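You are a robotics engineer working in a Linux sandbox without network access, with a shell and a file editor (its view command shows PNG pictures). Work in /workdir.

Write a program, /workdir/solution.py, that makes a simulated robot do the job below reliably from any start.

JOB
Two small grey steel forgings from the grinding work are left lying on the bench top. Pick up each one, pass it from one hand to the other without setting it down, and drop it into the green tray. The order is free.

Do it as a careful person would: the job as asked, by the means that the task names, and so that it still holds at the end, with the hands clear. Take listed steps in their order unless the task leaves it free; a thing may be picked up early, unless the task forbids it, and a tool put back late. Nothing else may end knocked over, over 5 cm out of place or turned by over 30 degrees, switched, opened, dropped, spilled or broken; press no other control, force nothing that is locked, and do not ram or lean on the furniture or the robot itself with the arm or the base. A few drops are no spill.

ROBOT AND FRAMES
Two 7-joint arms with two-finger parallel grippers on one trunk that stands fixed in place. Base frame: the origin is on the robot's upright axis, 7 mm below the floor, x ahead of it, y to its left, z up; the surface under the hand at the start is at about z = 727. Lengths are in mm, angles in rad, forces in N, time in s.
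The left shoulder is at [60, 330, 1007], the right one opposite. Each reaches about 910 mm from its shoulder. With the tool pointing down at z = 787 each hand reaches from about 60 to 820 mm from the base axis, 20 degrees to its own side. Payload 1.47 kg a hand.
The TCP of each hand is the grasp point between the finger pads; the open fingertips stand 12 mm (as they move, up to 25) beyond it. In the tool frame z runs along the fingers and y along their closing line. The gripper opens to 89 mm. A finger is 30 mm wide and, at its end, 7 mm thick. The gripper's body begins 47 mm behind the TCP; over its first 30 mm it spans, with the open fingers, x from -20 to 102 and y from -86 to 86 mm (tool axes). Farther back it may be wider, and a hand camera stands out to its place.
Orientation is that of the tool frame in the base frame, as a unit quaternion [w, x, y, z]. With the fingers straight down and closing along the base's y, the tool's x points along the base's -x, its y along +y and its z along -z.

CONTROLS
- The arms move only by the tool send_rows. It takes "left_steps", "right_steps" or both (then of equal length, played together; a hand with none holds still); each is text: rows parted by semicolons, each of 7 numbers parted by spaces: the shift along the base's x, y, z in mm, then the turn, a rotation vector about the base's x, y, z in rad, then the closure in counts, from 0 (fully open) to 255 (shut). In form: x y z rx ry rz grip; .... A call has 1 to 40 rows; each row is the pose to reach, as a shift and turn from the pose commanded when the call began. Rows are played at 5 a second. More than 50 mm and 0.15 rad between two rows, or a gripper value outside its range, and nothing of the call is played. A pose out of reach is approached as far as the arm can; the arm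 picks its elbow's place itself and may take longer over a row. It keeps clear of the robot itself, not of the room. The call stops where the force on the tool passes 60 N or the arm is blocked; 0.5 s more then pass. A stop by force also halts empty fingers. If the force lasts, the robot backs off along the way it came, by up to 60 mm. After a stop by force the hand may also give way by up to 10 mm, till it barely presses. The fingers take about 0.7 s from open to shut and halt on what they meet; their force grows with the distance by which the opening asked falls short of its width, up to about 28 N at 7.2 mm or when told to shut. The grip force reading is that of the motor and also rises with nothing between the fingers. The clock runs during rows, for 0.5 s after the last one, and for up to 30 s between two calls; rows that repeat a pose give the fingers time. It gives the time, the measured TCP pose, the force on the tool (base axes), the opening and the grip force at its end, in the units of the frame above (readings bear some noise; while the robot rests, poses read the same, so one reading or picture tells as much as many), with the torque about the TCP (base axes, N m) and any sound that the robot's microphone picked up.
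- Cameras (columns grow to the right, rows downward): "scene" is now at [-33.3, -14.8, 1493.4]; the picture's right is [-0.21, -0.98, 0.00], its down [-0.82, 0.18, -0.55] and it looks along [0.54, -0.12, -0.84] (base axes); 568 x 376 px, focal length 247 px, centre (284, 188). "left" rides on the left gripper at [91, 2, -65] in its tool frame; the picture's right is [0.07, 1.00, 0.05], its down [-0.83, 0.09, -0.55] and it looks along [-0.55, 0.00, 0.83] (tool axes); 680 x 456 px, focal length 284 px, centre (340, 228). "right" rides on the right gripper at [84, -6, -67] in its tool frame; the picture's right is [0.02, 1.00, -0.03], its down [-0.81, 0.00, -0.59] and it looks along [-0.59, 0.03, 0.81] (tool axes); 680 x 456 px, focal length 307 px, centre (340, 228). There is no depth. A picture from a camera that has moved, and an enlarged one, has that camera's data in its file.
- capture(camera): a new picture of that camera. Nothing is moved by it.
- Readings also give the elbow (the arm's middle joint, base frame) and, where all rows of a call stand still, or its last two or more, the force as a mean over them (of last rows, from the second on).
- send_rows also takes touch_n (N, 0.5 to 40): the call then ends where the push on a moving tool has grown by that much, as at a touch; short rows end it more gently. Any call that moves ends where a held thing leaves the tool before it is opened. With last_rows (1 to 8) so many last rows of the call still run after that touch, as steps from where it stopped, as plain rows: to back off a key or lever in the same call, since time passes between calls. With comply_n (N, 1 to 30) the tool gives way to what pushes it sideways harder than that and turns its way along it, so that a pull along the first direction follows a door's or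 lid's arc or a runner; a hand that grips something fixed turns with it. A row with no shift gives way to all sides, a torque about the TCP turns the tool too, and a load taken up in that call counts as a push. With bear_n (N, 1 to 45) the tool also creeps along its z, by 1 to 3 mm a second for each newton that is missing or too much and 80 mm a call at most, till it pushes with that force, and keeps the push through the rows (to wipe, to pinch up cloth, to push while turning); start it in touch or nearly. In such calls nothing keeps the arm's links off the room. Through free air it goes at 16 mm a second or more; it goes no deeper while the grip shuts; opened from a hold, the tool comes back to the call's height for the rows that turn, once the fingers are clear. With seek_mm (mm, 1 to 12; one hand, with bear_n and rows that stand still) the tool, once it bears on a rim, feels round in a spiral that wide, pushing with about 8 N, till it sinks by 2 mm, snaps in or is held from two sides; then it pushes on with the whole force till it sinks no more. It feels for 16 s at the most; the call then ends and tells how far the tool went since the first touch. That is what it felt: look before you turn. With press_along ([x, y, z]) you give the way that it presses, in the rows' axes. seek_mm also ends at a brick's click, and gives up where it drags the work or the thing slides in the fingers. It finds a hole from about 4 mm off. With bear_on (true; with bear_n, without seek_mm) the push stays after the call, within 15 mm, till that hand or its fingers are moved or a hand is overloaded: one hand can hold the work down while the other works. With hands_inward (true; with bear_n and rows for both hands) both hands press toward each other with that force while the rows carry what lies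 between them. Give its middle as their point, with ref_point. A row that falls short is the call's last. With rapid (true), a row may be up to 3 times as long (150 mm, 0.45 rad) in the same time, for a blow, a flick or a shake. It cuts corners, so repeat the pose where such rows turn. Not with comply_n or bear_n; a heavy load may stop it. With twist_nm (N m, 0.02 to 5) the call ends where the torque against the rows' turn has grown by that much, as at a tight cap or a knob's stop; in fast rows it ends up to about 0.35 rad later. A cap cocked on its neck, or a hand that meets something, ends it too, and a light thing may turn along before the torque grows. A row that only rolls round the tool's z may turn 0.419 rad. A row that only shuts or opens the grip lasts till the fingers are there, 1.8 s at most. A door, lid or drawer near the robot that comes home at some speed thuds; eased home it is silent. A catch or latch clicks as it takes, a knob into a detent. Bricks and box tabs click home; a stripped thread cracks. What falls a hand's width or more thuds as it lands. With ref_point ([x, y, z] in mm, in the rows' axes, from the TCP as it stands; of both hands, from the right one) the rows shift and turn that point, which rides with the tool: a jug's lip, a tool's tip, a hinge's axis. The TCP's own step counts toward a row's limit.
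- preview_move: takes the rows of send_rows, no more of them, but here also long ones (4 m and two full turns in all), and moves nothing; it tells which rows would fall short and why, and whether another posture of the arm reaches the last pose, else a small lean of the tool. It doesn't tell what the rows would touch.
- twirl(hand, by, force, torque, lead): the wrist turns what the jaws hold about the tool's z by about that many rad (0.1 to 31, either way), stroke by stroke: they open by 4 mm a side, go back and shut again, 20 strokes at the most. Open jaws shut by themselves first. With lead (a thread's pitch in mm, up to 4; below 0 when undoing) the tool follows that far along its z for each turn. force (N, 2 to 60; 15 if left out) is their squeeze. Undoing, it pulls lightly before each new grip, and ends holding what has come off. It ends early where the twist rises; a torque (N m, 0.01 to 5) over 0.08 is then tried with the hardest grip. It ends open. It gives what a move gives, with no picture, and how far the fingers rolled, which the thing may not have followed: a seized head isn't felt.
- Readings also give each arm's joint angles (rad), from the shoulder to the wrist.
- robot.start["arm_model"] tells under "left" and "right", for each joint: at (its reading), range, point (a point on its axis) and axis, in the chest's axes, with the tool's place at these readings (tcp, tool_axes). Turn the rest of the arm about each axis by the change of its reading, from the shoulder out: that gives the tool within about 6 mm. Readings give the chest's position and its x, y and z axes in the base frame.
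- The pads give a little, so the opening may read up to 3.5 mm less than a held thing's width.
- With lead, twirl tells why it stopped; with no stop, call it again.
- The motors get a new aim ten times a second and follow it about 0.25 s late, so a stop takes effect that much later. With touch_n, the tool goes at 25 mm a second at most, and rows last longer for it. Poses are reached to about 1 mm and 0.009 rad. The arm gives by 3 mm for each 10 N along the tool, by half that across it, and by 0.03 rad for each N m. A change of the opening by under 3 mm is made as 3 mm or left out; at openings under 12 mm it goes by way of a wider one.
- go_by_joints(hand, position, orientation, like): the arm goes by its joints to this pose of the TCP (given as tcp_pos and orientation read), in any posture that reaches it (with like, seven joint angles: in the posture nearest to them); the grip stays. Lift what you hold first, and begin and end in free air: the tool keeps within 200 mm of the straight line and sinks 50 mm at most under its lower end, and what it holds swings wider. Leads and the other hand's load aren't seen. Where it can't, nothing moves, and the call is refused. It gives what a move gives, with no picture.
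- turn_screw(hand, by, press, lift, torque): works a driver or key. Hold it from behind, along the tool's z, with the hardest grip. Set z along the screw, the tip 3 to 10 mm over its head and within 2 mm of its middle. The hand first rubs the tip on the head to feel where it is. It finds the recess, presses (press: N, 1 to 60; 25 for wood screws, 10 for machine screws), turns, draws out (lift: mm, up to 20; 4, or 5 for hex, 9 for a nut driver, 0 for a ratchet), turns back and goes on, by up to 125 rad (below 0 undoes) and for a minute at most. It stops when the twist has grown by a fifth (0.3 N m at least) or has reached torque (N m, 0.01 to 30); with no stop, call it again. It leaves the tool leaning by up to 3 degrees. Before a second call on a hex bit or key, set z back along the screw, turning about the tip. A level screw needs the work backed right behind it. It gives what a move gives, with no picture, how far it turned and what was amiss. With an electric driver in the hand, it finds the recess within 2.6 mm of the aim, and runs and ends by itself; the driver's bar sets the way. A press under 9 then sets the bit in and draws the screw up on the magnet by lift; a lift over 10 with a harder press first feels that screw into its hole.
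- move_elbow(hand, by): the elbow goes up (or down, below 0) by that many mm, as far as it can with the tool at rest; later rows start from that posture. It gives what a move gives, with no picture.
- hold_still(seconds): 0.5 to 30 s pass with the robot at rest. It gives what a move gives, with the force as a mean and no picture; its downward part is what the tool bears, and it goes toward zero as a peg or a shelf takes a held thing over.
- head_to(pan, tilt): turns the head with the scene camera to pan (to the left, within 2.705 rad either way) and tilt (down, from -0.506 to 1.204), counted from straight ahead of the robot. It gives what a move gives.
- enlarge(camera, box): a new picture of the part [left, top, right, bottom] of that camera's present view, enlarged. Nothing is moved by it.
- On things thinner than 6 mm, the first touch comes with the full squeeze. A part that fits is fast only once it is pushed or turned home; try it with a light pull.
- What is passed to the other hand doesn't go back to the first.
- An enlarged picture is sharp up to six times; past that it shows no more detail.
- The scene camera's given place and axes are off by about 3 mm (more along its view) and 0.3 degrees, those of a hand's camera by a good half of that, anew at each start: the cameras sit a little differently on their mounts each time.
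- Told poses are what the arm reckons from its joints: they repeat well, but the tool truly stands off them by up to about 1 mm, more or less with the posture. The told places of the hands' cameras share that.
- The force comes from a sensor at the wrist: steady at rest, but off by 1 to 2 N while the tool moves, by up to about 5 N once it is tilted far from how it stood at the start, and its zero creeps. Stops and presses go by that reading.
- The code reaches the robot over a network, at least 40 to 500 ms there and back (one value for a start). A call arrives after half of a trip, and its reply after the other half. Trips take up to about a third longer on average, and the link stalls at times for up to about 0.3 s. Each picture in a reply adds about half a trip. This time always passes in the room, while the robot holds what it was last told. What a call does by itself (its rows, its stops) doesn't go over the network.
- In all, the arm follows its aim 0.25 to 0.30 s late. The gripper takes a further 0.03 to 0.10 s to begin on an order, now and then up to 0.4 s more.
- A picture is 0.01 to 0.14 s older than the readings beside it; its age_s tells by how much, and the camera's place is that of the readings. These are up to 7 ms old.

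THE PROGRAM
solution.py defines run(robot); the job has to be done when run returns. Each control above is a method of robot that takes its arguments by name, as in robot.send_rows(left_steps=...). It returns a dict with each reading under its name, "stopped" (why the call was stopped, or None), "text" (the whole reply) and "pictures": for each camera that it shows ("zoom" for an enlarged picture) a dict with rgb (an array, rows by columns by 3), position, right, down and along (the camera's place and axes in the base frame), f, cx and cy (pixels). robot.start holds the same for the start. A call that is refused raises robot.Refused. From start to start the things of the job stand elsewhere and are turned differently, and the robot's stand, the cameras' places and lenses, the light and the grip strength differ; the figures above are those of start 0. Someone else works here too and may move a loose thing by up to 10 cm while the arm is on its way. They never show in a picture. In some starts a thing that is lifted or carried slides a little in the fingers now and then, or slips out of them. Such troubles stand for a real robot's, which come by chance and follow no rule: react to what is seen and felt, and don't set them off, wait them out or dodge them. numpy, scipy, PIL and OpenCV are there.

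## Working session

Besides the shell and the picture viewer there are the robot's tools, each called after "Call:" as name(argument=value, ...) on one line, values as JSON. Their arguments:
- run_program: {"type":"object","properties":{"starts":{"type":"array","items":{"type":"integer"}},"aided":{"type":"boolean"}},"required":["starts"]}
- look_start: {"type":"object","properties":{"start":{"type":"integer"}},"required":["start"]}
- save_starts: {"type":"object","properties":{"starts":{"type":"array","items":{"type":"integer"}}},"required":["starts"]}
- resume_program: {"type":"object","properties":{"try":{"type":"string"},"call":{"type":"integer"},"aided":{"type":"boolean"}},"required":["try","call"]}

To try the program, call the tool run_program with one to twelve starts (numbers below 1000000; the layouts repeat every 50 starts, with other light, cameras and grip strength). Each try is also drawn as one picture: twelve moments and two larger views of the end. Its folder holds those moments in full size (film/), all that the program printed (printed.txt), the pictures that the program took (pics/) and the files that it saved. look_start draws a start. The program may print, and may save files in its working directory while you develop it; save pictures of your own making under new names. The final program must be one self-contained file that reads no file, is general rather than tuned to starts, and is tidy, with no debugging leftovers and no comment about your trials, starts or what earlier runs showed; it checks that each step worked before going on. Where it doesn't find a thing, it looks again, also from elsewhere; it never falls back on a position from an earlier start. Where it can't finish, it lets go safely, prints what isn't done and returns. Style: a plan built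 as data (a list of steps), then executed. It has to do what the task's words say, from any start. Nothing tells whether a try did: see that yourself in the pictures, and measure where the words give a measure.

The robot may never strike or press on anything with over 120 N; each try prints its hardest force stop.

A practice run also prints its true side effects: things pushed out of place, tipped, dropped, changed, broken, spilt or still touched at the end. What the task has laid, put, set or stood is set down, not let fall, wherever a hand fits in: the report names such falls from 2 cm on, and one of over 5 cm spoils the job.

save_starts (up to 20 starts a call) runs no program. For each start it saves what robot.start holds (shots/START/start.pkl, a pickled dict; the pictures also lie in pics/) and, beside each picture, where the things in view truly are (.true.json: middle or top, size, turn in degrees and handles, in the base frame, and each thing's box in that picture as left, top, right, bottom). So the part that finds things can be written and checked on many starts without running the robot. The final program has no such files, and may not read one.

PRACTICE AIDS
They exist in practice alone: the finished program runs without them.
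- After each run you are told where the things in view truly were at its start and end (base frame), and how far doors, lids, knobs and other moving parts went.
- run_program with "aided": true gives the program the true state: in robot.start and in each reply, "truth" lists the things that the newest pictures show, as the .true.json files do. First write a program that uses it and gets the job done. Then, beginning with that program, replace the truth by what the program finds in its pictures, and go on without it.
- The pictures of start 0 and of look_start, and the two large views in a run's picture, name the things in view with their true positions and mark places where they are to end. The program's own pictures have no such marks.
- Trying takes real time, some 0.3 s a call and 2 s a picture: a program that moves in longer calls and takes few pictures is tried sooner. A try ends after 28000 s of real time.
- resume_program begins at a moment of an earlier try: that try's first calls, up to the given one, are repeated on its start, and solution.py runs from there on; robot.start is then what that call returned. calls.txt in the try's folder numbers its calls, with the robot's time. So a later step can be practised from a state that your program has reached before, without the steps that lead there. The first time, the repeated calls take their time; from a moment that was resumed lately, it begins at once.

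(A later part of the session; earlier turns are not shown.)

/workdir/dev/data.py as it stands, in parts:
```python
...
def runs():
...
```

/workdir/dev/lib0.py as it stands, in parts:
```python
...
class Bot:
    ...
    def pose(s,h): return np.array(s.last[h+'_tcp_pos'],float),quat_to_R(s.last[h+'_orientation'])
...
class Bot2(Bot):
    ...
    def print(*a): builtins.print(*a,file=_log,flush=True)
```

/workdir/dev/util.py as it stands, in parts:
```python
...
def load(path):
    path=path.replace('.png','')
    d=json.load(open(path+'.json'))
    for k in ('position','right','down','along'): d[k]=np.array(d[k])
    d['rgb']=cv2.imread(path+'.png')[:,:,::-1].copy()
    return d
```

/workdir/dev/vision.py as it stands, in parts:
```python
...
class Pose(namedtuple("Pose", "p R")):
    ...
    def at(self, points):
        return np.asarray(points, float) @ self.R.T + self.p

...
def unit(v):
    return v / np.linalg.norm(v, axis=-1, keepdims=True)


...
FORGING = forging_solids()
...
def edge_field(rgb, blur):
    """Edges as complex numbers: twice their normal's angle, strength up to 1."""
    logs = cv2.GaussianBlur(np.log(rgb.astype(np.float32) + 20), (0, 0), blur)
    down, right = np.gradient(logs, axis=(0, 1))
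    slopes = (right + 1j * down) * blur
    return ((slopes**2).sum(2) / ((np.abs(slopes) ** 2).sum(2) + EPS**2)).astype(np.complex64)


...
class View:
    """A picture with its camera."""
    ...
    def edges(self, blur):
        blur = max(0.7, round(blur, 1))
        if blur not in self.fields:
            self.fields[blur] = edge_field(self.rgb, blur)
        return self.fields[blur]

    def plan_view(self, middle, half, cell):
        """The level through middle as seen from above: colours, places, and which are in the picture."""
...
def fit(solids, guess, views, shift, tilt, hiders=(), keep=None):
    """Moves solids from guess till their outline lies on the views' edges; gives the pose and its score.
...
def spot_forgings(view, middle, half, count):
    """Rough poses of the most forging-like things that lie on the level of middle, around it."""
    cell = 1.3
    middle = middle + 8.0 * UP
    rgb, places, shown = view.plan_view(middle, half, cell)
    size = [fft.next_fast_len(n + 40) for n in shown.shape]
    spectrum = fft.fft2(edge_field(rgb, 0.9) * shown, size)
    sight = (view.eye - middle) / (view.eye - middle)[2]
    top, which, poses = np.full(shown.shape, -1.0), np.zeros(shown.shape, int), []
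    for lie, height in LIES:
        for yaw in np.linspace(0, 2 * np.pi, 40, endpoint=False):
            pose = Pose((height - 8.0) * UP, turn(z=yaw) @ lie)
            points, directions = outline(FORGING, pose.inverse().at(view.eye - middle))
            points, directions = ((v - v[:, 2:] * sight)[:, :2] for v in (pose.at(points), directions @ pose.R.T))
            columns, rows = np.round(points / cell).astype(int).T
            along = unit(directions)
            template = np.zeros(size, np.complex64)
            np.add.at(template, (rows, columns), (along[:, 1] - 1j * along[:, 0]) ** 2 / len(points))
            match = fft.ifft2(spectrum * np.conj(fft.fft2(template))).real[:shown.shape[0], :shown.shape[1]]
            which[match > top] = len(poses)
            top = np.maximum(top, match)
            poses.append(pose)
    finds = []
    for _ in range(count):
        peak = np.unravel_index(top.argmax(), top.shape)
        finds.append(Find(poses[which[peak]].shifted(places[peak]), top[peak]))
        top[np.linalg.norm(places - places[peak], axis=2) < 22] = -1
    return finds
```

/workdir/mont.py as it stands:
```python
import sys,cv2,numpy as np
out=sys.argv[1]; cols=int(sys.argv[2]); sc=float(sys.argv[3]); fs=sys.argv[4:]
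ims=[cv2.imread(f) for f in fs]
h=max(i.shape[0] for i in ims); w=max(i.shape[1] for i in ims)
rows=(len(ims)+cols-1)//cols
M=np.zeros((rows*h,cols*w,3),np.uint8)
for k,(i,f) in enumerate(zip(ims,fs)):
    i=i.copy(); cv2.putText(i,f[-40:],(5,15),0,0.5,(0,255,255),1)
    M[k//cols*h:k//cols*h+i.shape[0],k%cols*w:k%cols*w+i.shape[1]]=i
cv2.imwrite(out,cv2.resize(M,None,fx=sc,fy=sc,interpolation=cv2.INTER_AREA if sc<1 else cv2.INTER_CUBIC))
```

```bash
cd /workdir && cat solution.py && cat dev/data.py dev/util.py && cat /tmp/a.py
```

```text
import numpy as np, cv2, pickle
from scipy.spatial.transform import Rotation as Rot

def unit(v):
    v=np.asarray(v,float); return v/np.linalg.norm(v)
def quat_to_R(q): return Rot.from_quat([q[1],q[2],q[3],q[0]]).as_matrix()
def R_to_quat(R):
    x,y,z,w=Rot.from_matrix(R).as_quat(); return [w,x,y,z]
DOWN=np.diag([-1.,1,-1])
def Rz(a): return Rot.from_rotvec([0,0,a]).as_matrix()
def Ry(a): return Rot.from_rotvec([0,a,0]).as_matrix()
def Rx(a): return Rot.from_rotvec([a,0,0]).as_matrix()
def project(pic,P):
    d=np.asarray(P,float)-pic['position']
    z=d@pic['along']
    return np.stack([pic['cx']+pic['f']*(d@pic['right'])/z, pic['cy']+pic['f']*(d@pic['down'])/z],-1)
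class Bot:
    def __init__(s,robot):
        s.r=robot; s.last=robot.start; s.grip={'left':0,'right':0}
    def pose(s,h): return np.array(s.last[h+'_tcp_pos'],float),quat_to_R(s.last[h+'_orientation'])
    def move(s,goals,step=40,turn=0.12,**kw):
        n=1; D={}
        for h,(p,R,g) in goals.items():
            p0,R0=s.pose(h)
            d=np.zeros(3) if p is None else np.asarray(p,float)-p0
            w=np.zeros(3) if R is None else Rot.from_matrix(R@R0.T).as_rotvec()
            if g is not None: s.grip[h]=g
            D[h]=(d,w); n=max(n,int(np.ceil(np.linalg.norm(d)/step)),int(np.ceil(np.linalg.norm(w)/turn)))
        a={h+'_steps':'; '.join(' '.join('%.4f'%v for v in np.r_[d*k/n,w*k/n])+' %d'%s.grip[h] for k in range(1,n+1)) for h,(d,w) in D.items()}
        s.last=s.r.send_rows(**a,**kw)
        for h,(p,R,g) in goals.items():
            p1,R1=s.pose(h)
            print('move',h,p1,None if p is None else np.round(p1-p,1),None if R is None else round(Rot.from_matrix(R@R1.T).magnitude(),3),s.last['stopped'],s.last[h+'_gripper_width'],s.last[h+'_joint angles'],list(s.last.get('pictures',{})))
        return s.last
    def zoom(s,cam,pic,P,half):
        u,v=project(pic,P)
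        H,W=pic['rgb'].shape[:2]
        hw=half*W/H
        u=np.clip(u,hw,W-hw); v=np.clip(v,half,H-half)
        r=s.r.enlarge(camera=cam,box=[int(u-hw),int(v-half),int(u+hw),int(v+half)])
        return r
FLIP=np.diag([1.,-1,-1])
def counts(w): return int(np.clip(round((88.7-w)/0.349),0,255))
def tip(w): return np.sqrt(55**2-(w/2-8.9)**2)-30
def frame(z,x):
    z=unit(z); x=unit(np.asarray(x,float)-z*(z@np.asarray(x,float))); return np.column_stack([x,np.cross(z,x),z])
class Bot2(Bot):
    def __init__(s,robot):
        super().__init__(robot); s.cmd={h:s.pose(h) for h in ('left','right')}
    def joints(s,h,p,R,like):
        s.last=s.r.go_by_joints(hand=h,position=list(map(float,p)),orientation=R_to_quat(R),like=like); s.cmd[h]=(np.array(p,float),R)
    def move(s,goals,step=40,turn=0.12,tag='',**kw):
        n=1; D={}
        for h,(p,R,g) in goals.items():
            p0,R0=s.cmd[h]
            p=p0 if p is None else np.asarray(p,float); R=R0 if R is None else R
            d=p-p0; w=Rot.from_matrix(R@R0.T).as_rotvec()
            if g is not None: s.grip[h]=g
            s.cmd[h]=(p,R)
            D[h]=(d,w); n=max(n,int(np.ceil(np.linalg.norm(d)/step)),int(np.ceil(np.linalg.norm(w)/turn)))
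        a={h+'_steps':'; '.join(' '.join('%.4f'%v for v in np.r_[d*k/n,w*k/n])+' %d'%s.grip[h] for k in range(1,n+1)) for h,(d,w) in D.items()}
        r=s.last=s.r.send_rows(**a,**kw)
        for h in goals:
            p1,R1=s.pose(h); p,R=s.cmd[h]
            print(r['time'],tag,h,np.round(p1-p,1),round(Rot.from_matrix(R@R1.T).magnitude(),3),(r['stopped'] or '')[:90],'w',r['left_gripper_width'],r['right_gripper_width'],'F',r['left_force'],r['right_force'],[(k,r[k]) for k in r if k not in s.r.start and 'allow' not in k and 'mean' not in k])
            if r['stopped'] or np.linalg.norm(p1-p)>3: s.cmd[h]=(p1,R1)
        print('       T',[(t['name'][:5],t['centre'],t.get('yaw'),t.get('tilt')) for t in r.get('truth',[]) if 'forging' in t['name'] or 'green tray' in t['name']])
        for t in r.get('truth',[]):
            if 'forging' in t['name']:
                for h in ('left','right'):
                    p1,R1=s.pose(h); l=R1.T@(np.array(t['centre'])-p1)
                    if np.linalg.norm(l)<50: print('       in',h,np.round(l,1),t['yaw'],t['tilt'])
        return r

import json,builtins
_log=open('log.txt','w') if __name__!='lib0' else None
if _log:
    def print(*a): builtins.print(*a,file=_log,flush=True)
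def run(robot):
    b=Bot2(robot)
    SG={'left':1,'right':-1}
    PARK={h:([430,430*sg,960],Rz(0.25*sg)@Ry(-0.3)@FLIP,0) for h,sg in SG.items()}
    for h,sg in SG.items():
        b.joints(h,*PARK[h][:2],[-0.25,-0.35,0.0,2.5,0,0.67,0.0])
    robot.head_to(pan=0,tilt=0.9)
    r=robot.capture(camera='scene'); T=r['truth']; sc=r['pictures']['scene']
    if not T: T=robot.start['truth']
    json.dump(T,open('truth0.json','w'))
    for P in ([770,220,725],[770,-200,725]): b.zoom('scene',sc,P,sc['f']*0.16)
    b.zoom('scene',sc,[430,-20,725],sc['f']*0.35)
    F=[t for t in T if 'forging' in t['name']]
    tray=[t for t in T if 'green tray' in t['name']][0]; zt=tray['foot_top_z'][0]
    for k,f in enumerate(F):
        c=np.array(f['centre'])
        A,B=('left','right') if c[1]>0 else ('right','left'); sg=SG[A]
        R=Rz(-0.4*sg)@Ry(-0.6)@FLIP
        b.move({A:(c+[0,0,190]-R@[88,0,-67],R,0),B:PARK[B]},tag='look')
        r=robot.capture(camera=A)
        f=min([t for t in r['truth'] if 'forging' in t['name']] or [f],key=lambda t:np.linalg.norm(t['centre']-c)); print('moved by',f['centre']-c,f); c=np.array(f['centre'])
        dist=np.linalg.norm(c[:2]-[60,330*sg]); az=np.arctan2(c[1]-330*sg,c[0]-60)
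        yaw=(np.radians(f['yaw'])-az+np.pi/2)%np.pi-np.pi/2+az; t=max(0.1,np.arcsin(min(.8,(dist-700)/270/np.cos(yaw-az))))
        print('tilt',t)
        R=Rz(yaw)@Ry(-t)@FLIP
        X=Rz(yaw)[:,0]
        e=5.0; d=(6.5-e*np.sin(t))/np.cos(t)
        corner=np.r_[c[:2],zt]-(e*np.cos(t)-d*np.sin(t))*X
        w=45
        b.move({A:(corner+[0,0,20]-R@[-15,0,tip(w)],R,counts(w))},tag='above')
        r=robot.capture(camera=A)
        r=b.move({A:(corner+[0,0,1.0]-R@[-15,0,tip(26)],R,None)},step=8,tag='down')
        r=b.move({A:(None,None,255)},tag='close')
        p,R=b.cmd[A]
        r=b.move({A:(p+[-20,0,80],R,None)},tag='lift')
        s=0.5**.5
        H=np.array([430,0,zt+130])
        RA=frame([0,-s*sg,-s],[0,sg,0])
        RB=frame(RA[:,0],[1,0,0])
        boss=np.array([e-15,0,25-d])
        HB=H-RA[:,2]*19*np.sin(t+0.12)
        b.move({A:(H-RA@boss,RA,None),B:(HB-RB@[0,0,25+60],RB,counts(55))},tag='meet')
        r=robot.capture(camera=A)
        r=robot.capture(camera=B)
        b.zoom('scene',sc,H,32)
        b.move({B:(HB-RB@[0,0,25+e+3],RB,None)},step=15,tag='approach')
        b.move({B:(None,None,255)},tag='closeB')
        b.move({A:(None,None,counts(55))},tag='openA')
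        b.move({A:(H-RA@(boss+[-30,0,70]),RA,None)},tag='backA')
        tray=([t for t in robot.capture(camera='scene')['truth'] if 'green tray' in t['name']] or [tray])[0]
        ty=np.radians(tray['yaw']); P=np.array(tray['centre'])+Rz(ty)[:,0]*(40 if k else -40); P[2]=zt+3
        R=RB; P[:2]+=RB[:2,2]*26
        b.move({A:PARK[A],B:(P+[0,0,70]-R@[0,0,60],R,None)},tag='totray')
        r=robot.capture(camera=B)
        b.move({B:(P+[0,0,8]-R@[0,0,60],R,None)},tag='lower',step=25)
        b.move({B:(None,None,counts(40))},tag='release')
        b.move({B:(P+[0,0,8]-R@[0,0,90],R,None)},tag='back')
        b.move({B:(P+[0,0,120]-R@[0,0,60],R,None)},tag='up')
        r=robot.capture(camera=B)
import glob,json,re,os,numpy as np
from util import load
def runs():
    for d in sorted(glob.glob('/workdir/runs/00[67]_start*')):
        T=json.load(open(d+'/truth0.json'))
        P=sorted(glob.glob(d+'/pics/*.png'))[3:]
        F=[t for t in T if 'forging' in t['name']]
        tray=[t for t in T if 'green tray' in t['name']][0]
        n=7 if '006_' in d else 8
        per=[P[4+k*n:4+(k+1)*n] for k in range(2)] if len(P)>=4+2*n else []
        yield dict(d=d,T=T,F=F,tray=tray,zt=tray['foot_top_z'][0],scene=P[0],zooms=P[1:4],per=per)
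import json,cv2,numpy as np
def load(path):
    path=path.replace('.png','')
    d=json.load(open(path+'.json'))
    for k in ('position','right','down','along'): d[k]=np.array(d[k])
    d['rgb']=cv2.imread(path+'.png')[:,:,::-1].copy()
    return d
import sys,time; sys.path.insert(0,'dev')
from vision import *; from data import *
np.set_printoptions(precision=1,suppress=True,linewidth=200)
def name(T,p):
    t=min(T,key=lambda t:np.linalg.norm(np.array(t['centre'][:2])-p[:2])); d=np.linalg.norm(np.array(t['centre'][:2])-p[:2])
    return t['name'][:6]+'%d'%d
for r in runs():
    t0=time.time()
    out=[]
    for z,m in zip(r['zooms'][:2],([770,220,722.],[770,-200,722.])):
        v=View(load(z))
        for f in spot_forgings(v,np.array(m),(240,300),5):
            p,s=fit(FORGING,f.pose,[v],(2,2,0.1),(0.05,0.05,0.1))
            out.append((round(s,2),round(f.score,2),name(r['T'],p.p)))
    print(r['d'][-8:],round(time.time()-t0,1),' '.join('%.2f/%.2f:%s'%o for o in sorted(out)[::-1][:7]))
```

```bash
cd /workdir && ls runs/007_start7/pics | head -60; python mont.py /tmp/m.png 3 1 runs/007_start7/pics/003*.png runs/007_start7/pics/004*.png runs/007_start7/pics/005*.png runs/007_start7/pics/006*.png runs/007_start7/pics/007*.png runs/007_start7/pics/008*.png; nproc; cat runs/007_start7/truth0.json | head -c 2500
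```

```text
000_left.json
000_left.png
000_right.json
000_right.png
000_scene.json
000_scene.png
005_scene.json
005_scene.png
006_zoom.json
006_zoom.png
007_zoom.json
007_zoom.png
008_zoom.json
008_zoom.png
010_left.json
010_left.png
013_left.json
013_left.png
019_left.json
019_left.png
020_right.json
020_right.png
021_zoom.json
021_zoom.png
027_scene.json
027_scene.png
029_right.json
029_right.png
035_right.json
035_right.png
038_left.json
038_left.png
040_left.json
040_left.png
046_left.json
046_left.png
047_right.json
047_right.png
048_zoom.json
048_zoom.png
055_scene.json
055_scene.png
057_right.json
057_right.png
063_right.json
063_right.png
2
[{"name": "rocker forging", "centre": [768.0, 163.0, 731.0], "size": [53.0, 26.0, 15.0], "yaw": -26.0, "tilt": 7, "foot_top_z": [720.0, 742.0]}, {"name": "green tray for ground parts", "centre": [285.0, -4.0, 738.0], "size": [190.0, 125.0, 28.0], "yaw": 109.0, "tilt": 0, "foot_top_z": [724.0, 752.0]}, {"name": "rocker forging", "centre": [738.0, 66.0, 731.0], "size": [53.0, 26.0, 15.0], "yaw": 4.0, "tilt": 7, "foot_top_z": [720.0, 742.0]}, {"name": "taped finger guard", "centre": [519.0, 378.0, 732.0], "size": [40.0, 21.0, 16.0], "yaw": -44.0, "tilt": 0, "foot_top_z": [724.0, 740.0]}, {"name": "flat file", "centre": [482.0, 196.0, 731.0], "size": [250.0, 25.0, 25.0], "yaw": -131.0, "tilt": 3, "foot_top_z": [713.0, 749.0]}, {"name": "spanner", "centre": [661.0, 416.0, 727.0], "size": [174.0, 30.0, 9.0], "yaw": 0.0, "tilt": 1, "foot_top_z": [722.0, 733.0], "handles": [[662.0, 415.0, 727.0]]}, {"name": "left work glove", "centre": [637.0, 262.0, 730.0], "corners": [[708.0, 331.0, 733.0], [611.0, 348.0, 731.0], [590.0, 167.0, 725.0], [655.0, 164.0, 729.0]], "top_z": 742.0}, {"name": "left bench drawer", "centre": [412.0, 589.0, 614.0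], "handles": [[235.0, 605.0, 639.0]], "moves": "slides", "axis": [-1.0, 0.09, 0.0], "now": 0.0, "shut_open": [0.0, 280.0]}, {"name": "blackened wad of tape", "centre": [591.0, 128.0, 732.0], "size": [28.0, 30.0, 16.0], "yaw": -68.0, "tilt": 0, "foot_top_z": [724.0, 740.0]}, {"name": "right work glove", "centre": [706.0, -219.0, 730.0], "corners": [[805.0, -201.0, 729.0], [763.0, -141.0, 734.0], [611.0, -229.0, 729.0], [626.0, -290.0, 725.0]], "top_z": 742.0}, {"name": "folded lime sack", "centre": [773.0, 537.0, 728.0], "corners": [[910.0, 448.0, 734.0], [911.0, 622.0, 724.0], [637.0, 622.0, 724.0], [637.0, 449.0, 739.0]], "top_z": 739.0, "own_corners": [[637.0, 622.0, 724.0], [637.0, 621.0, 726.0], [639.0, 620.0, 728.0], [640.0, 622.0, 731.0]], "lies_open": 0.26}, {"name": "mobile phone", "centre": [794.0, 268.0, 752.0], "size": [75.0, 160.0, 9.0], "yaw": -113.0, "tilt": 0, "foot_top_z": [748.0, 756.0]}, {"name": "blackened wad of tape", "centre": [672.0, -128.0, 733.0], "size": [34.0, 26.0, 18.0], "yaw": -95.0, "tilt": 0, "foot_top_z": [724.0, 742.0]}][ WARN:0@0.005] global loadsave.cpp:275 findDecoder imread_('runs/007_start7/pics/003*.png'): can't open/read file: check file path/integrity
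[ WARN:0@0.005] global loadsave.cpp:275 findDecoder imread_('runs/007_start7/pics/004*.png'): can't open/read file: check file path/integrity
Traceback (most recent call last):
  File "/workdir/mont.py", line 4, in <module>
    h=max(i.shape[0] for i in ims); w=max(i.shape[1] for i in ims)
  File "/workdir/mont.py", line 4, in <genexpr>
    h=max(i.shape[0] for i in ims); w=max(i.shape[1] for i in ims)
          ^^^^^^^
AttributeError: 'NoneType' object has no attribute 'shape'
```

View /tmp/m.png

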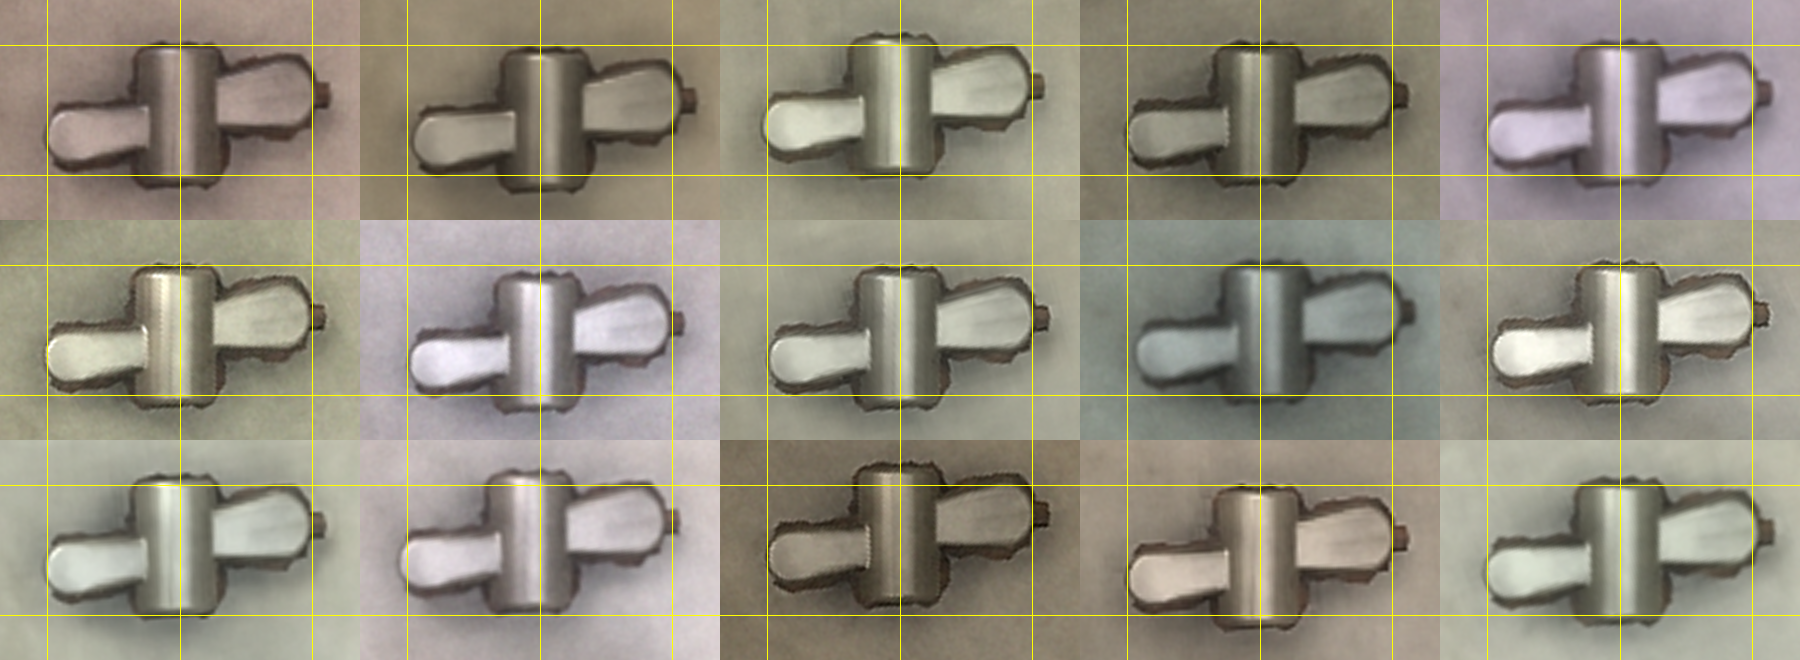

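```bash
cd /workdir && d=runs/007_start7/pics; python mont.py /tmp/m.png 3 1 $d/005*.png $d/006*.png $d/007*.png $d/008*.png $d/010*.png $d/013*.png $d/019*.png $d/020*.png $d/029*.png
```

```text
(no output)
```

View /tmp/m.png

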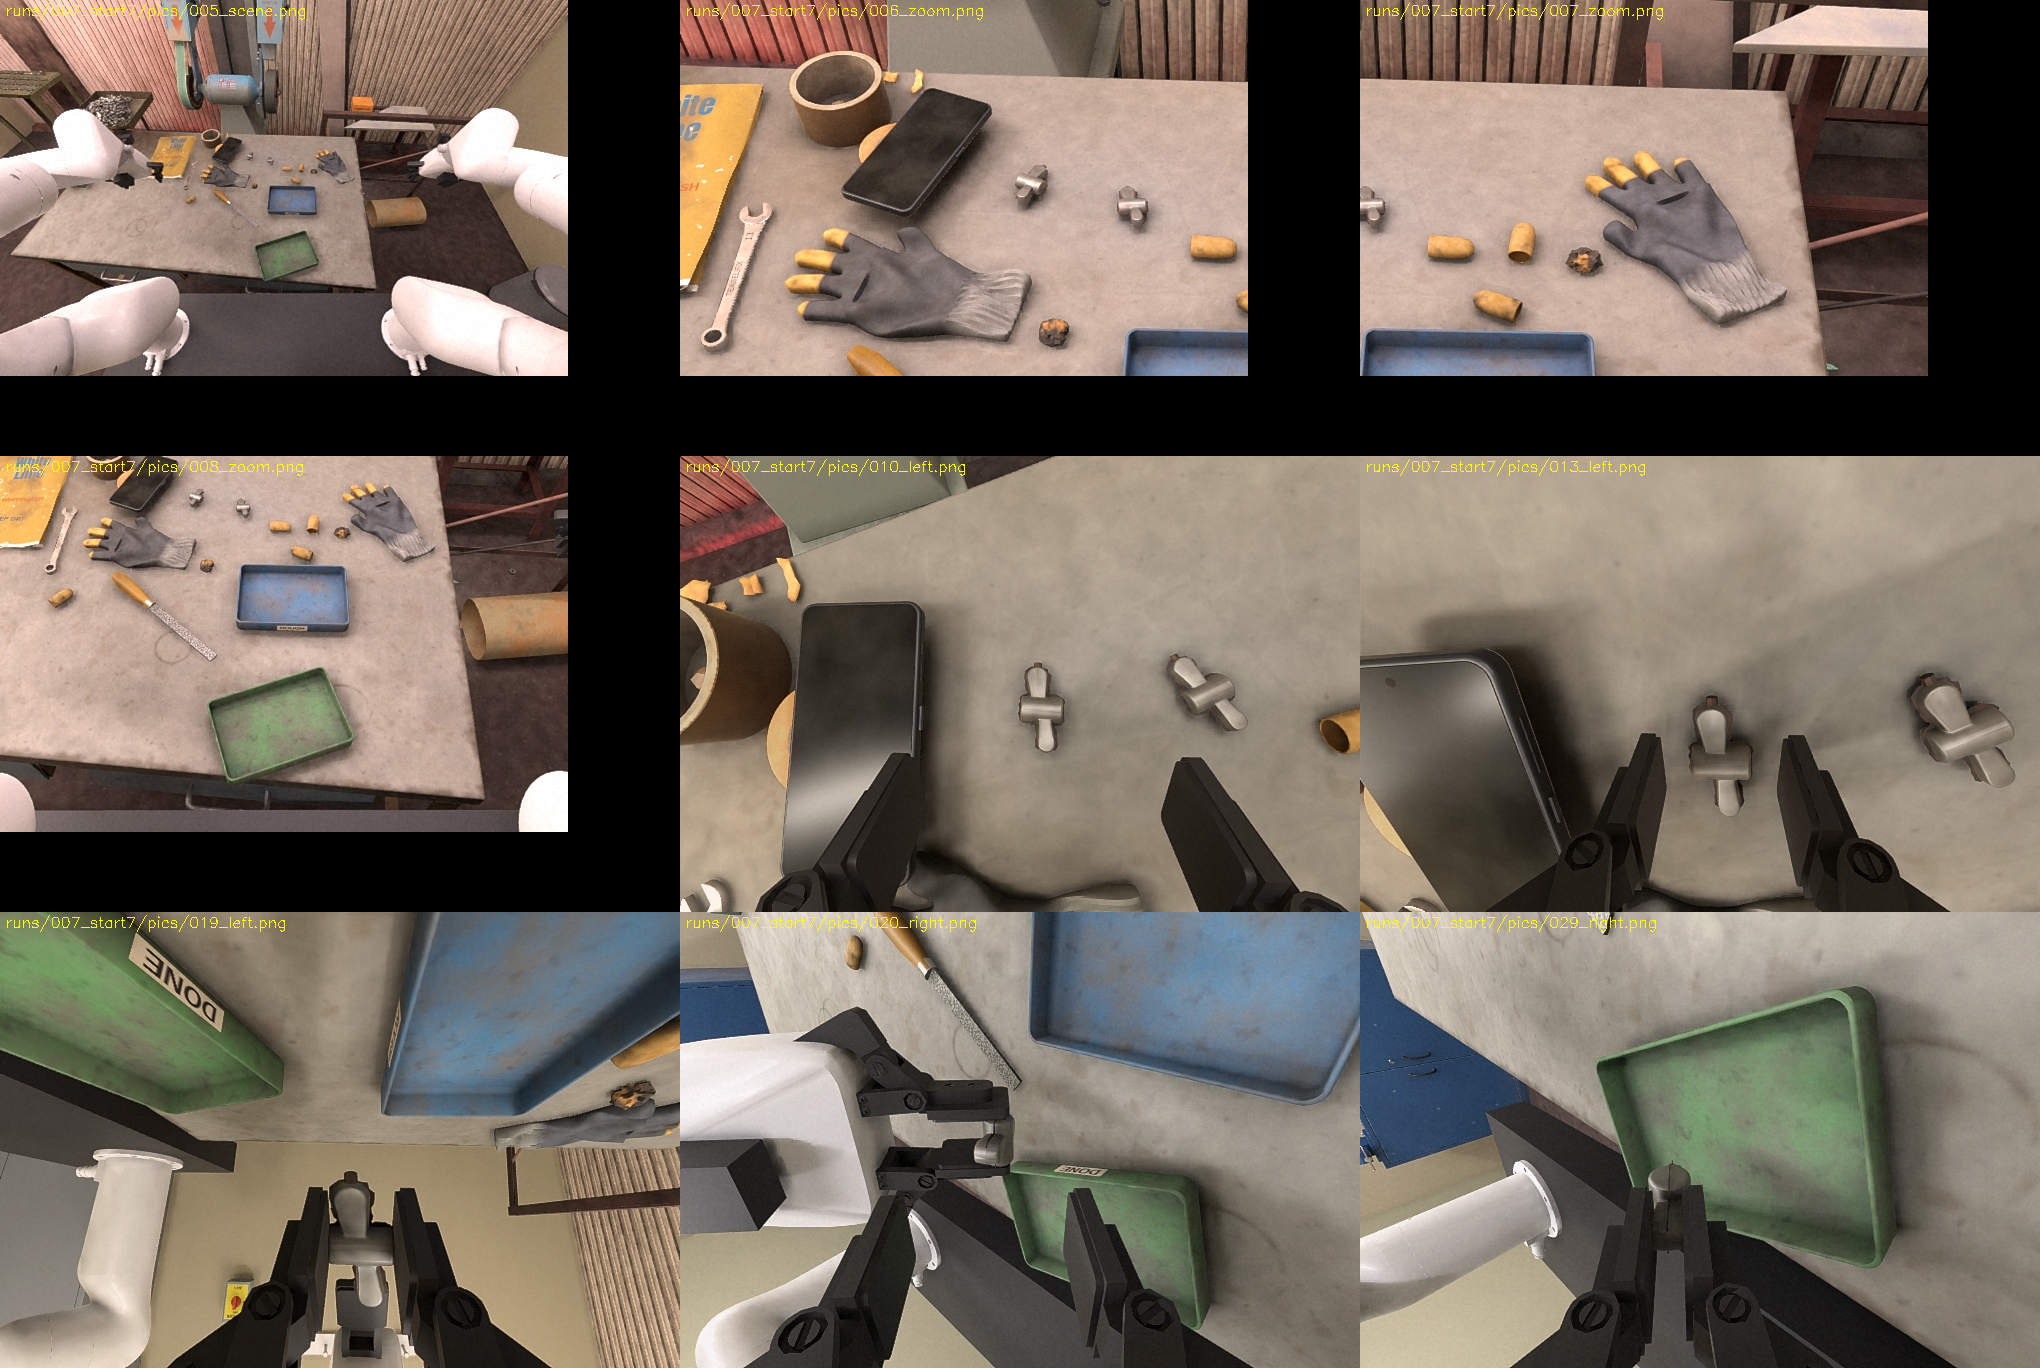

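```bash
cd /workdir && python - <<'E'
import re
s=open('dev/vision.py').read()
s=s.replace('''            np.add.at(template, (rows, columns), (along[:, 1] - 1j * along[:, 0]) ** 2 / len(points))
''','''            edges = (along[:, 1] - 1j * along[:, 0]) ** 2
            edges -= edges.mean()  # so that plain stripes match nothing
            np.add.at(template, (rows, columns), edges / np.sum(np.abs(edges) ** 2))
''')
open('dev/vision.py','w').write(s)
E
cat > /tmp/a.py <<'E'
import sys,time; sys.path.insert(0,'dev')
from vision import *; from data import *
np.set_printoptions(precision=1,suppress=True,linewidth=200)
def name(T,p):
    t=min(T,key=lambda t:np.linalg.norm(np.array(t['centre'][:2])-p[:2])); d=np.linalg.norm(np.array(t['centre'][:2])-p[:2])
    return t['name'][:6]+'%d'%d
for r in runs():
    t0=time.time()
    out=[]
    for z,m in zip(r['zooms'][:2],([770,220,722.],[770,-200,722.])):
        v=View(load(z))
        for f in spot_forgings(v,np.array(m),(240,300),5):
            out.append((round(f.score,2),'S' if abs(f.pose.R[2,1])>.5 else 'F',name(r['T'],f.pose.p)))
    print(r['d'][-8:],round(time.time()-t0,1),' '.join('%.2f%s:%s'%o for o in sorted(out)[::-1][:7]))
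E
python /tmp/a.py
```

```text
6_start1 0.9 0.51S:rocker227 0.50F:rocker8 0.49S:rocker221 0.49S:rocker203 0.47S:rocker18 0.45S:rocker558 0.43S:rocker184
6_start2 0.9 0.54S:right 238 0.52S:right 220 0.49S:folded119 0.49F:rocker4 0.47S:right 235 0.47S:folded265 0.46S:rocker17
6_start3 1.0 0.46S:rocker203 0.46S:rocker19 0.46S:right 218 0.46S:folded206 0.45S:rocker22 0.45S:rocker200 0.45S:folded122
6_start4 0.9 0.61S:right 239 0.59S:right 227 0.50S:right 226 0.50F:rocker8 0.49S:taped 13 0.46S:folded201 0.42S:rocker16
6_start5 0.9 0.55S:right 226 0.50S:right 235 0.49S:right 228 0.49S:blacke88 0.48S:folded265 0.45S:right 252 0.45S:folded224
6_start6 0.9 0.53S:right 240 0.53S:right 222 0.50S:right 237 0.49S:folded245 0.47S:right 247 0.45S:folded271 0.44S:rocker243
_start10 0.9 0.60S:right 221 0.54S:right 234 0.49S:taped 83 0.49S:right 213 0.49S:right 201 0.45S:rocker196 0.44S:rocker25
_start11 1.0 0.54S:right 231 0.47S:rocker146 0.47S:right 216 0.47S:right 162 0.47S:folded200 0.46S:right 288 0.45S:rocker184
_start12 0.9 0.52S:rocker401 0.50S:rocker372 0.47S:rocker205 0.47S:folded253 0.46S:rocker174 0.45S:rocker279 0.45S:rocker198
_start13 1.0 0.51S:rocker386 0.49F:rocker15 0.48S:rocker160 0.47S:rocker423 0.46S:rocker345 0.45S:rocker196 0.45S:orange188
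_start14 0.9 0.60S:right 243 0.57S:right 250 0.50S:right 238 0.50S:blacke129 0.48S:rocker183 0.47S:right 265 0.47S:right 246
_start15 0.9 0.53S:rocker195 0.50S:rocker180 0.49S:rocker9 0.49S:rocker210 0.48S:rocker253 0.48S:rocker243 0.46S:green 434
_start16 1.0 0.52S:rocker426 0.51S:rocker11 0.49S:rocker372 0.49S:rocker19 0.49S:rocker178 0.48S:rocker445 0.46S:rocker524
_start18 0.9 0.55S:right 237 0.51S:taped 3 0.49S:right 255 0.48S:right 250 0.48F:rocker6 0.48F:rocker4 0.44S:rocker6
7_start7 0.9 0.53S:right 266 0.53S:right 244 0.48S:right 235 0.48S:blacke55 0.45S:right 265 0.44S:mobile234 0.43S:folded227
7_start9 0.9 0.47S:rocker15 0.47S:mobile230 0.47S:folded214 0.46S:rocker22 0.43S:rocker10 0.42S:rocker472 0.42S:rocker448
```

```bash
cd /workdir && cat > /tmp/b.py <<'E'
import sys,time; sys.path.insert(0,'dev')
from vision import *; from data import *
ims=[]
for r in list(runs())[::4]:
    v=View(load(r['zooms'][0]))
    rgb,pl,sh=v.plan_view(np.array([770,220,730.]),(240,300),1.3)
    F=edge_field(rgb,0.9)*sh
    hsv=np.dstack([(np.angle(F)%(2*np.pi))/2/np.pi*180,np.full(F.shape,255),np.abs(F)*255]).astype(np.uint8)
    ims.append(np.vstack([rgb[:,:,::-1],cv2.cvtColor(hsv,cv2.COLOR_HSV2BGR)]))
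cv2.imwrite('/tmp/m.png',cv2.resize(np.hstack(ims),None,fx=1.3,fy=1.3))
E
python /tmp/b.py
```

```text
(no output)
```

View /tmp/m.png

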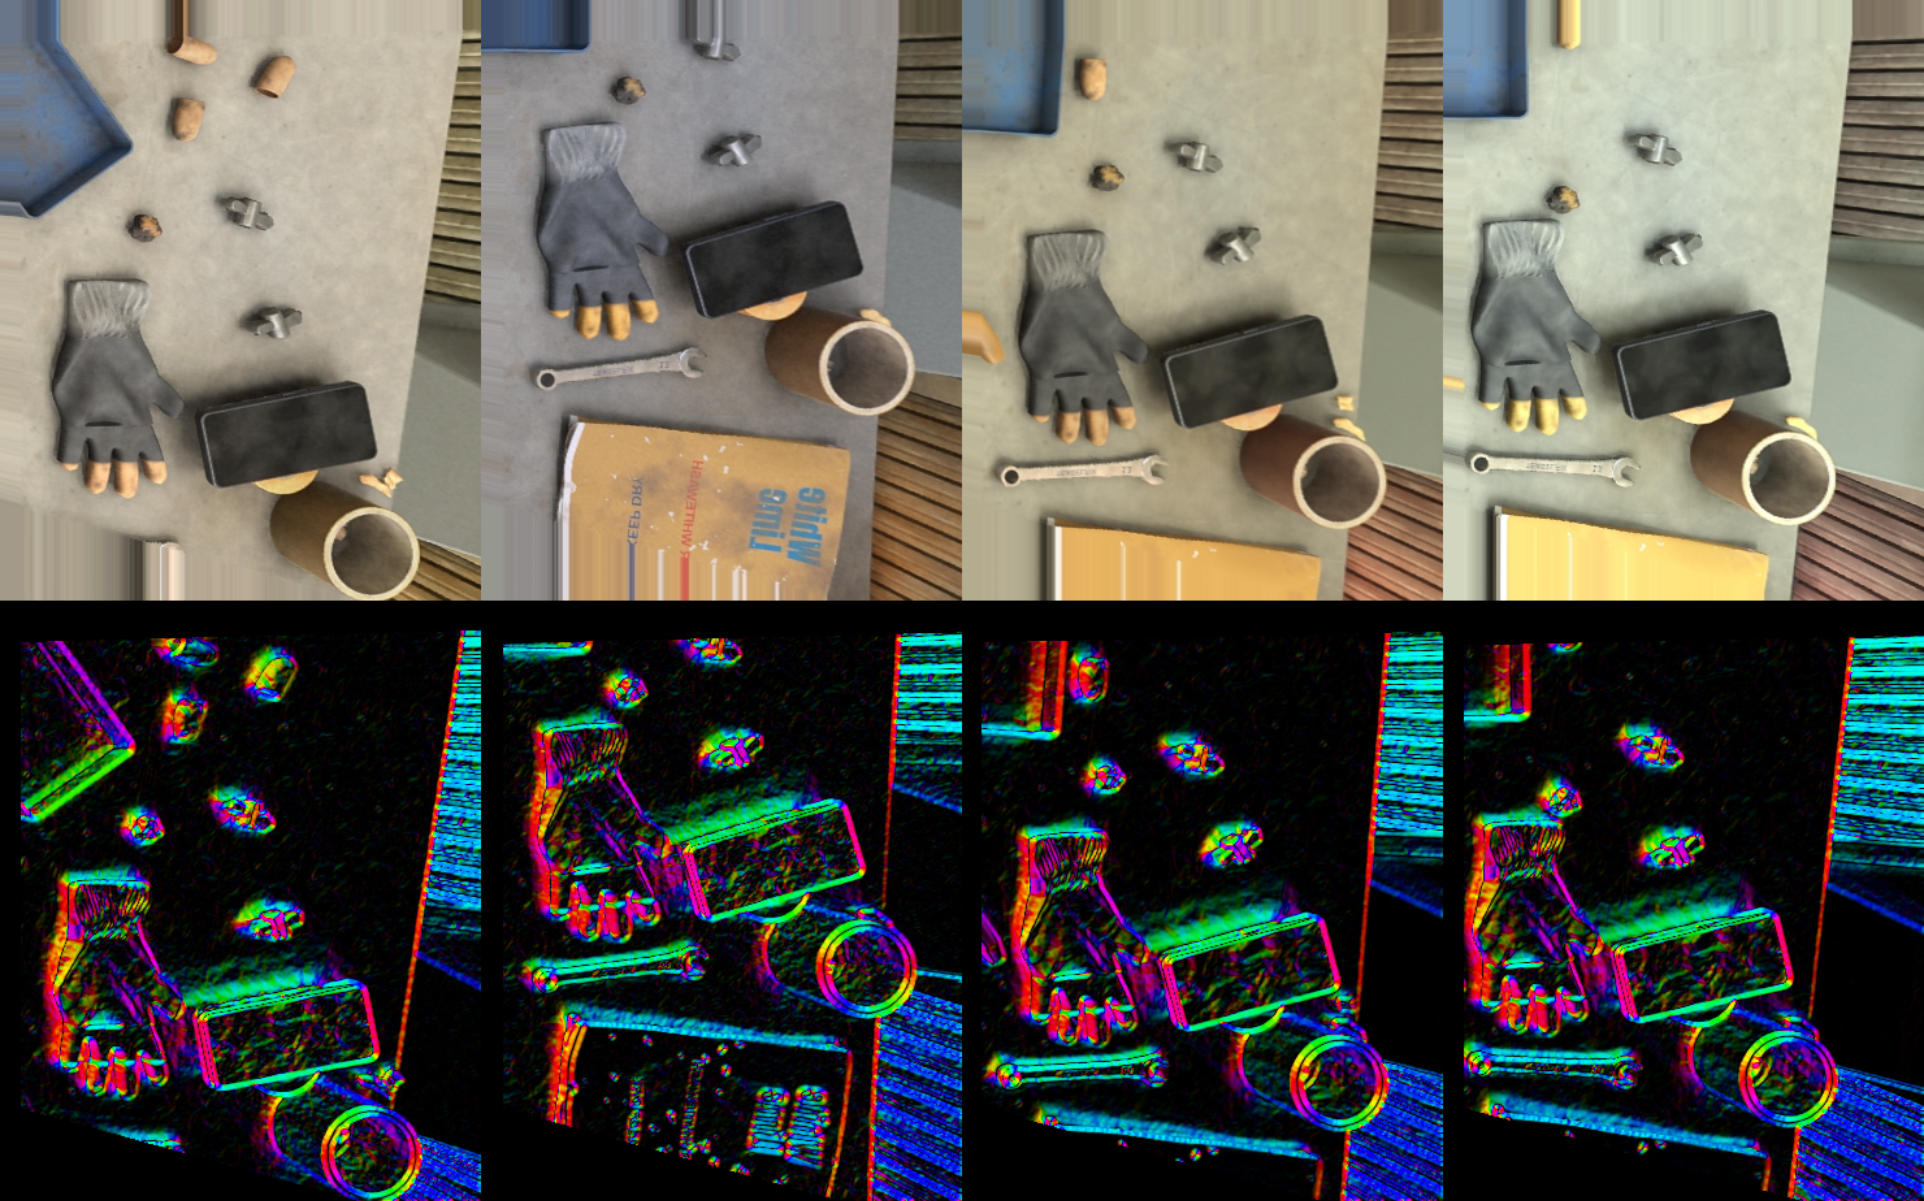

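```bash
cd /workdir && cat > /tmp/c.py <<'E'
import sys,time; sys.path.insert(0,'dev')
from vision import *; from data import *
import vision
np.set_printoptions(precision=1,suppress=True,linewidth=200)
def name(T,p):
    t=min(T,key=lambda t:np.linalg.norm(np.array(t['centre'][:2])-p[:2])); d=np.linalg.norm(np.array(t['centre'][:2])-p[:2])
    return t['name'][:6]+'%d'%d
def mk(eps,hp):
    def edge_field(rgb, blur):
        logs = np.log(rgb.astype(np.float32) + 20)
        logs = cv2.GaussianBlur(logs, (0, 0), blur)-(cv2.GaussianBlur(logs, (0, 0), hp*blur) if hp else 0)
        down, right = np.gradient(logs, axis=(0, 1))
        slopes = (right + 1j * down) * blur
        return ((slopes**2).sum(2) / ((np.abs(slopes) ** 2).sum(2) + eps**2)).astype(np.complex64)
    return edge_field
for eps,hp in ((0.06,0),(0.12,0),(0.08,3)):
  vision.edge_field=mk(eps,hp); print(eps,hp)
  for r in list(runs())[::2]:
    for k,per in enumerate(r['per'][:1]):
        out=[]
        v=View(load(per[0])); m=np.r_[r['F'][k]['centre'][:2],722.]
        for f in spot_forgings(v,m,(170,200),5):
            p,s=fit(FORGING,f.pose,[v],[(1.5,0,0),(0,1.5,0),6*unit(v.eye-f.pose.p)],(0.03,0.03,0.07))
            out.append((round(s,2),round(f.score,2),'S' if abs(f.pose.R[2,1])>.5 else 'F',name(r['T'],p.p)))
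        print(r['d'][-8:],' '.join('%.2f/%.2f%s:%s'%o for o in sorted(out)[::-1][:7]))
E
python /tmp/c.py
```

```text
0.06 0
6_start1 0.57/0.45F:rocker0 0.45/0.55S:rocker5 0.38/0.38S:orange28 0.29/0.37S:blacke17 0.18/0.36S:blacke43
6_start3 0.47/0.51S:rocker1 0.41/0.58S:rocker2 0.32/0.38S:rocker150 0.17/0.42S:spanne137 0.16/0.39S:rocker131
6_start5 0.57/0.45F:rocker0 0.37/0.51S:rocker2 0.35/0.39S:rocker108 0.28/0.40S:left w55 0.25/0.37S:left w86
_start10 0.32/0.45S:rocker13 0.31/0.45S:rocker2 0.23/0.34S:orange9 0.22/0.36S:rocker46 0.22/0.33S:rocker81
_start12 0.70/0.46F:rocker1 0.38/0.52S:rocker6 0.23/0.37S:rocker78 0.21/0.35S:rocker23 0.07/0.36S:rocker107
_start14 0.37/0.57S:rocker3 0.35/0.51S:rocker1 0.29/0.37S:orange78 0.23/0.40S:orange63 0.15/0.47S:blacke47
_start16 0.65/0.46F:rocker3 0.43/0.53S:rocker1 0.29/0.43S:blacke43 0.19/0.45S:blacke37 0.17/0.41S:orange67
7_start7 0.59/0.54F:rocker1 0.38/0.54S:rocker6 0.36/0.39S:blacke71 0.19/0.37S:left w75 0.15/0.37S:left w55
0.12 0
6_start1 0.45/0.34F:rocker0 0.30/0.32S:orange27 0.26/0.42S:rocker3 0.23/0.31S:blacke17 0.22/0.29S:rocker157
6_start3 0.42/0.42S:rocker1 0.32/0.34S:rocker150 0.31/0.48S:rocker3 0.16/0.33S:spanne134 0.10/0.34S:rocker139
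6_start5 0.35/0.37S:rocker3 0.24/0.39S:rocker2 0.19/0.32S:left w54 0.15/0.29S:left w86 0.12/0.30S:rocker113
_start10 0.26/0.36S:rocker2 0.24/0.31S:rocker131 0.23/0.35S:rocker6 0.17/0.30S:rocker46 0.09/0.28S:rocker91
_start12 0.25/0.38S:rocker3 0.23/0.43S:rocker3 0.16/0.31S:rocker80 0.10/0.28S:rocker19 0.06/0.33S:rocker106
_start14 0.43/0.44S:rocker0 0.28/0.46S:rocker3 0.23/0.31S:orange78 0.17/0.33S:orange63 0.14/0.41S:blacke48
_start16 0.41/0.34S:rocker2 0.31/0.41S:rocker1 0.21/0.34S:blacke43 0.15/0.40S:blacke36 0.13/0.34S:orange67
7_start7 0.43/0.43S:rocker1 0.29/0.44S:rocker4 0.14/0.31S:blacke60 0.11/0.28S:mobile97 0.08/0.30S:mobile84
0.08 3
6_start1 0.52/0.41F:rocker1 0.28/0.34S:rocker5 0.21/0.29S:rocker23 0.16/0.31S:blacke37 0.14/0.29S:rocker23
6_start3 0.57/0.43F:rocker0 0.29/0.41S:rocker2 0.15/0.28S:rocker24 0.13/0.27S:spanne133 0.09/0.36S:rocker137
6_start5 0.39/0.37F:rocker0 0.24/0.32S:rocker6 0.21/0.28S:rocker23 0.14/0.27S:rocker23 0.10/0.28S:rocker239
_start10 0.54/0.39F:rocker2 0.20/0.32S:rocker3 0.18/0.28S:rocker25 0.13/0.28S:orange91 0.08/0.28S:rocker26
_start12 0.54/0.46F:rocker2 0.35/0.39S:rocker7 0.15/0.28S:rocker83 0.09/0.31S:rocker104 0.08/0.31S:rocker24
_start14 0.41/0.40F:rocker1 0.29/0.38S:rocker2 0.21/0.33S:blacke25 0.19/0.32S:rocker23 0.14/0.37S:blacke47
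_start16 0.49/0.43F:rocker2 0.25/0.34S:rocker1 0.17/0.29S:blacke43 0.14/0.35S:blacke30 0.05/0.29S:orange66
7_start7 0.44/0.46F:rocker1 0.23/0.36S:rocker1 0.15/0.29S:rocker24 0.09/0.27S:mobile99 0.08/0.27S:mobile80
```

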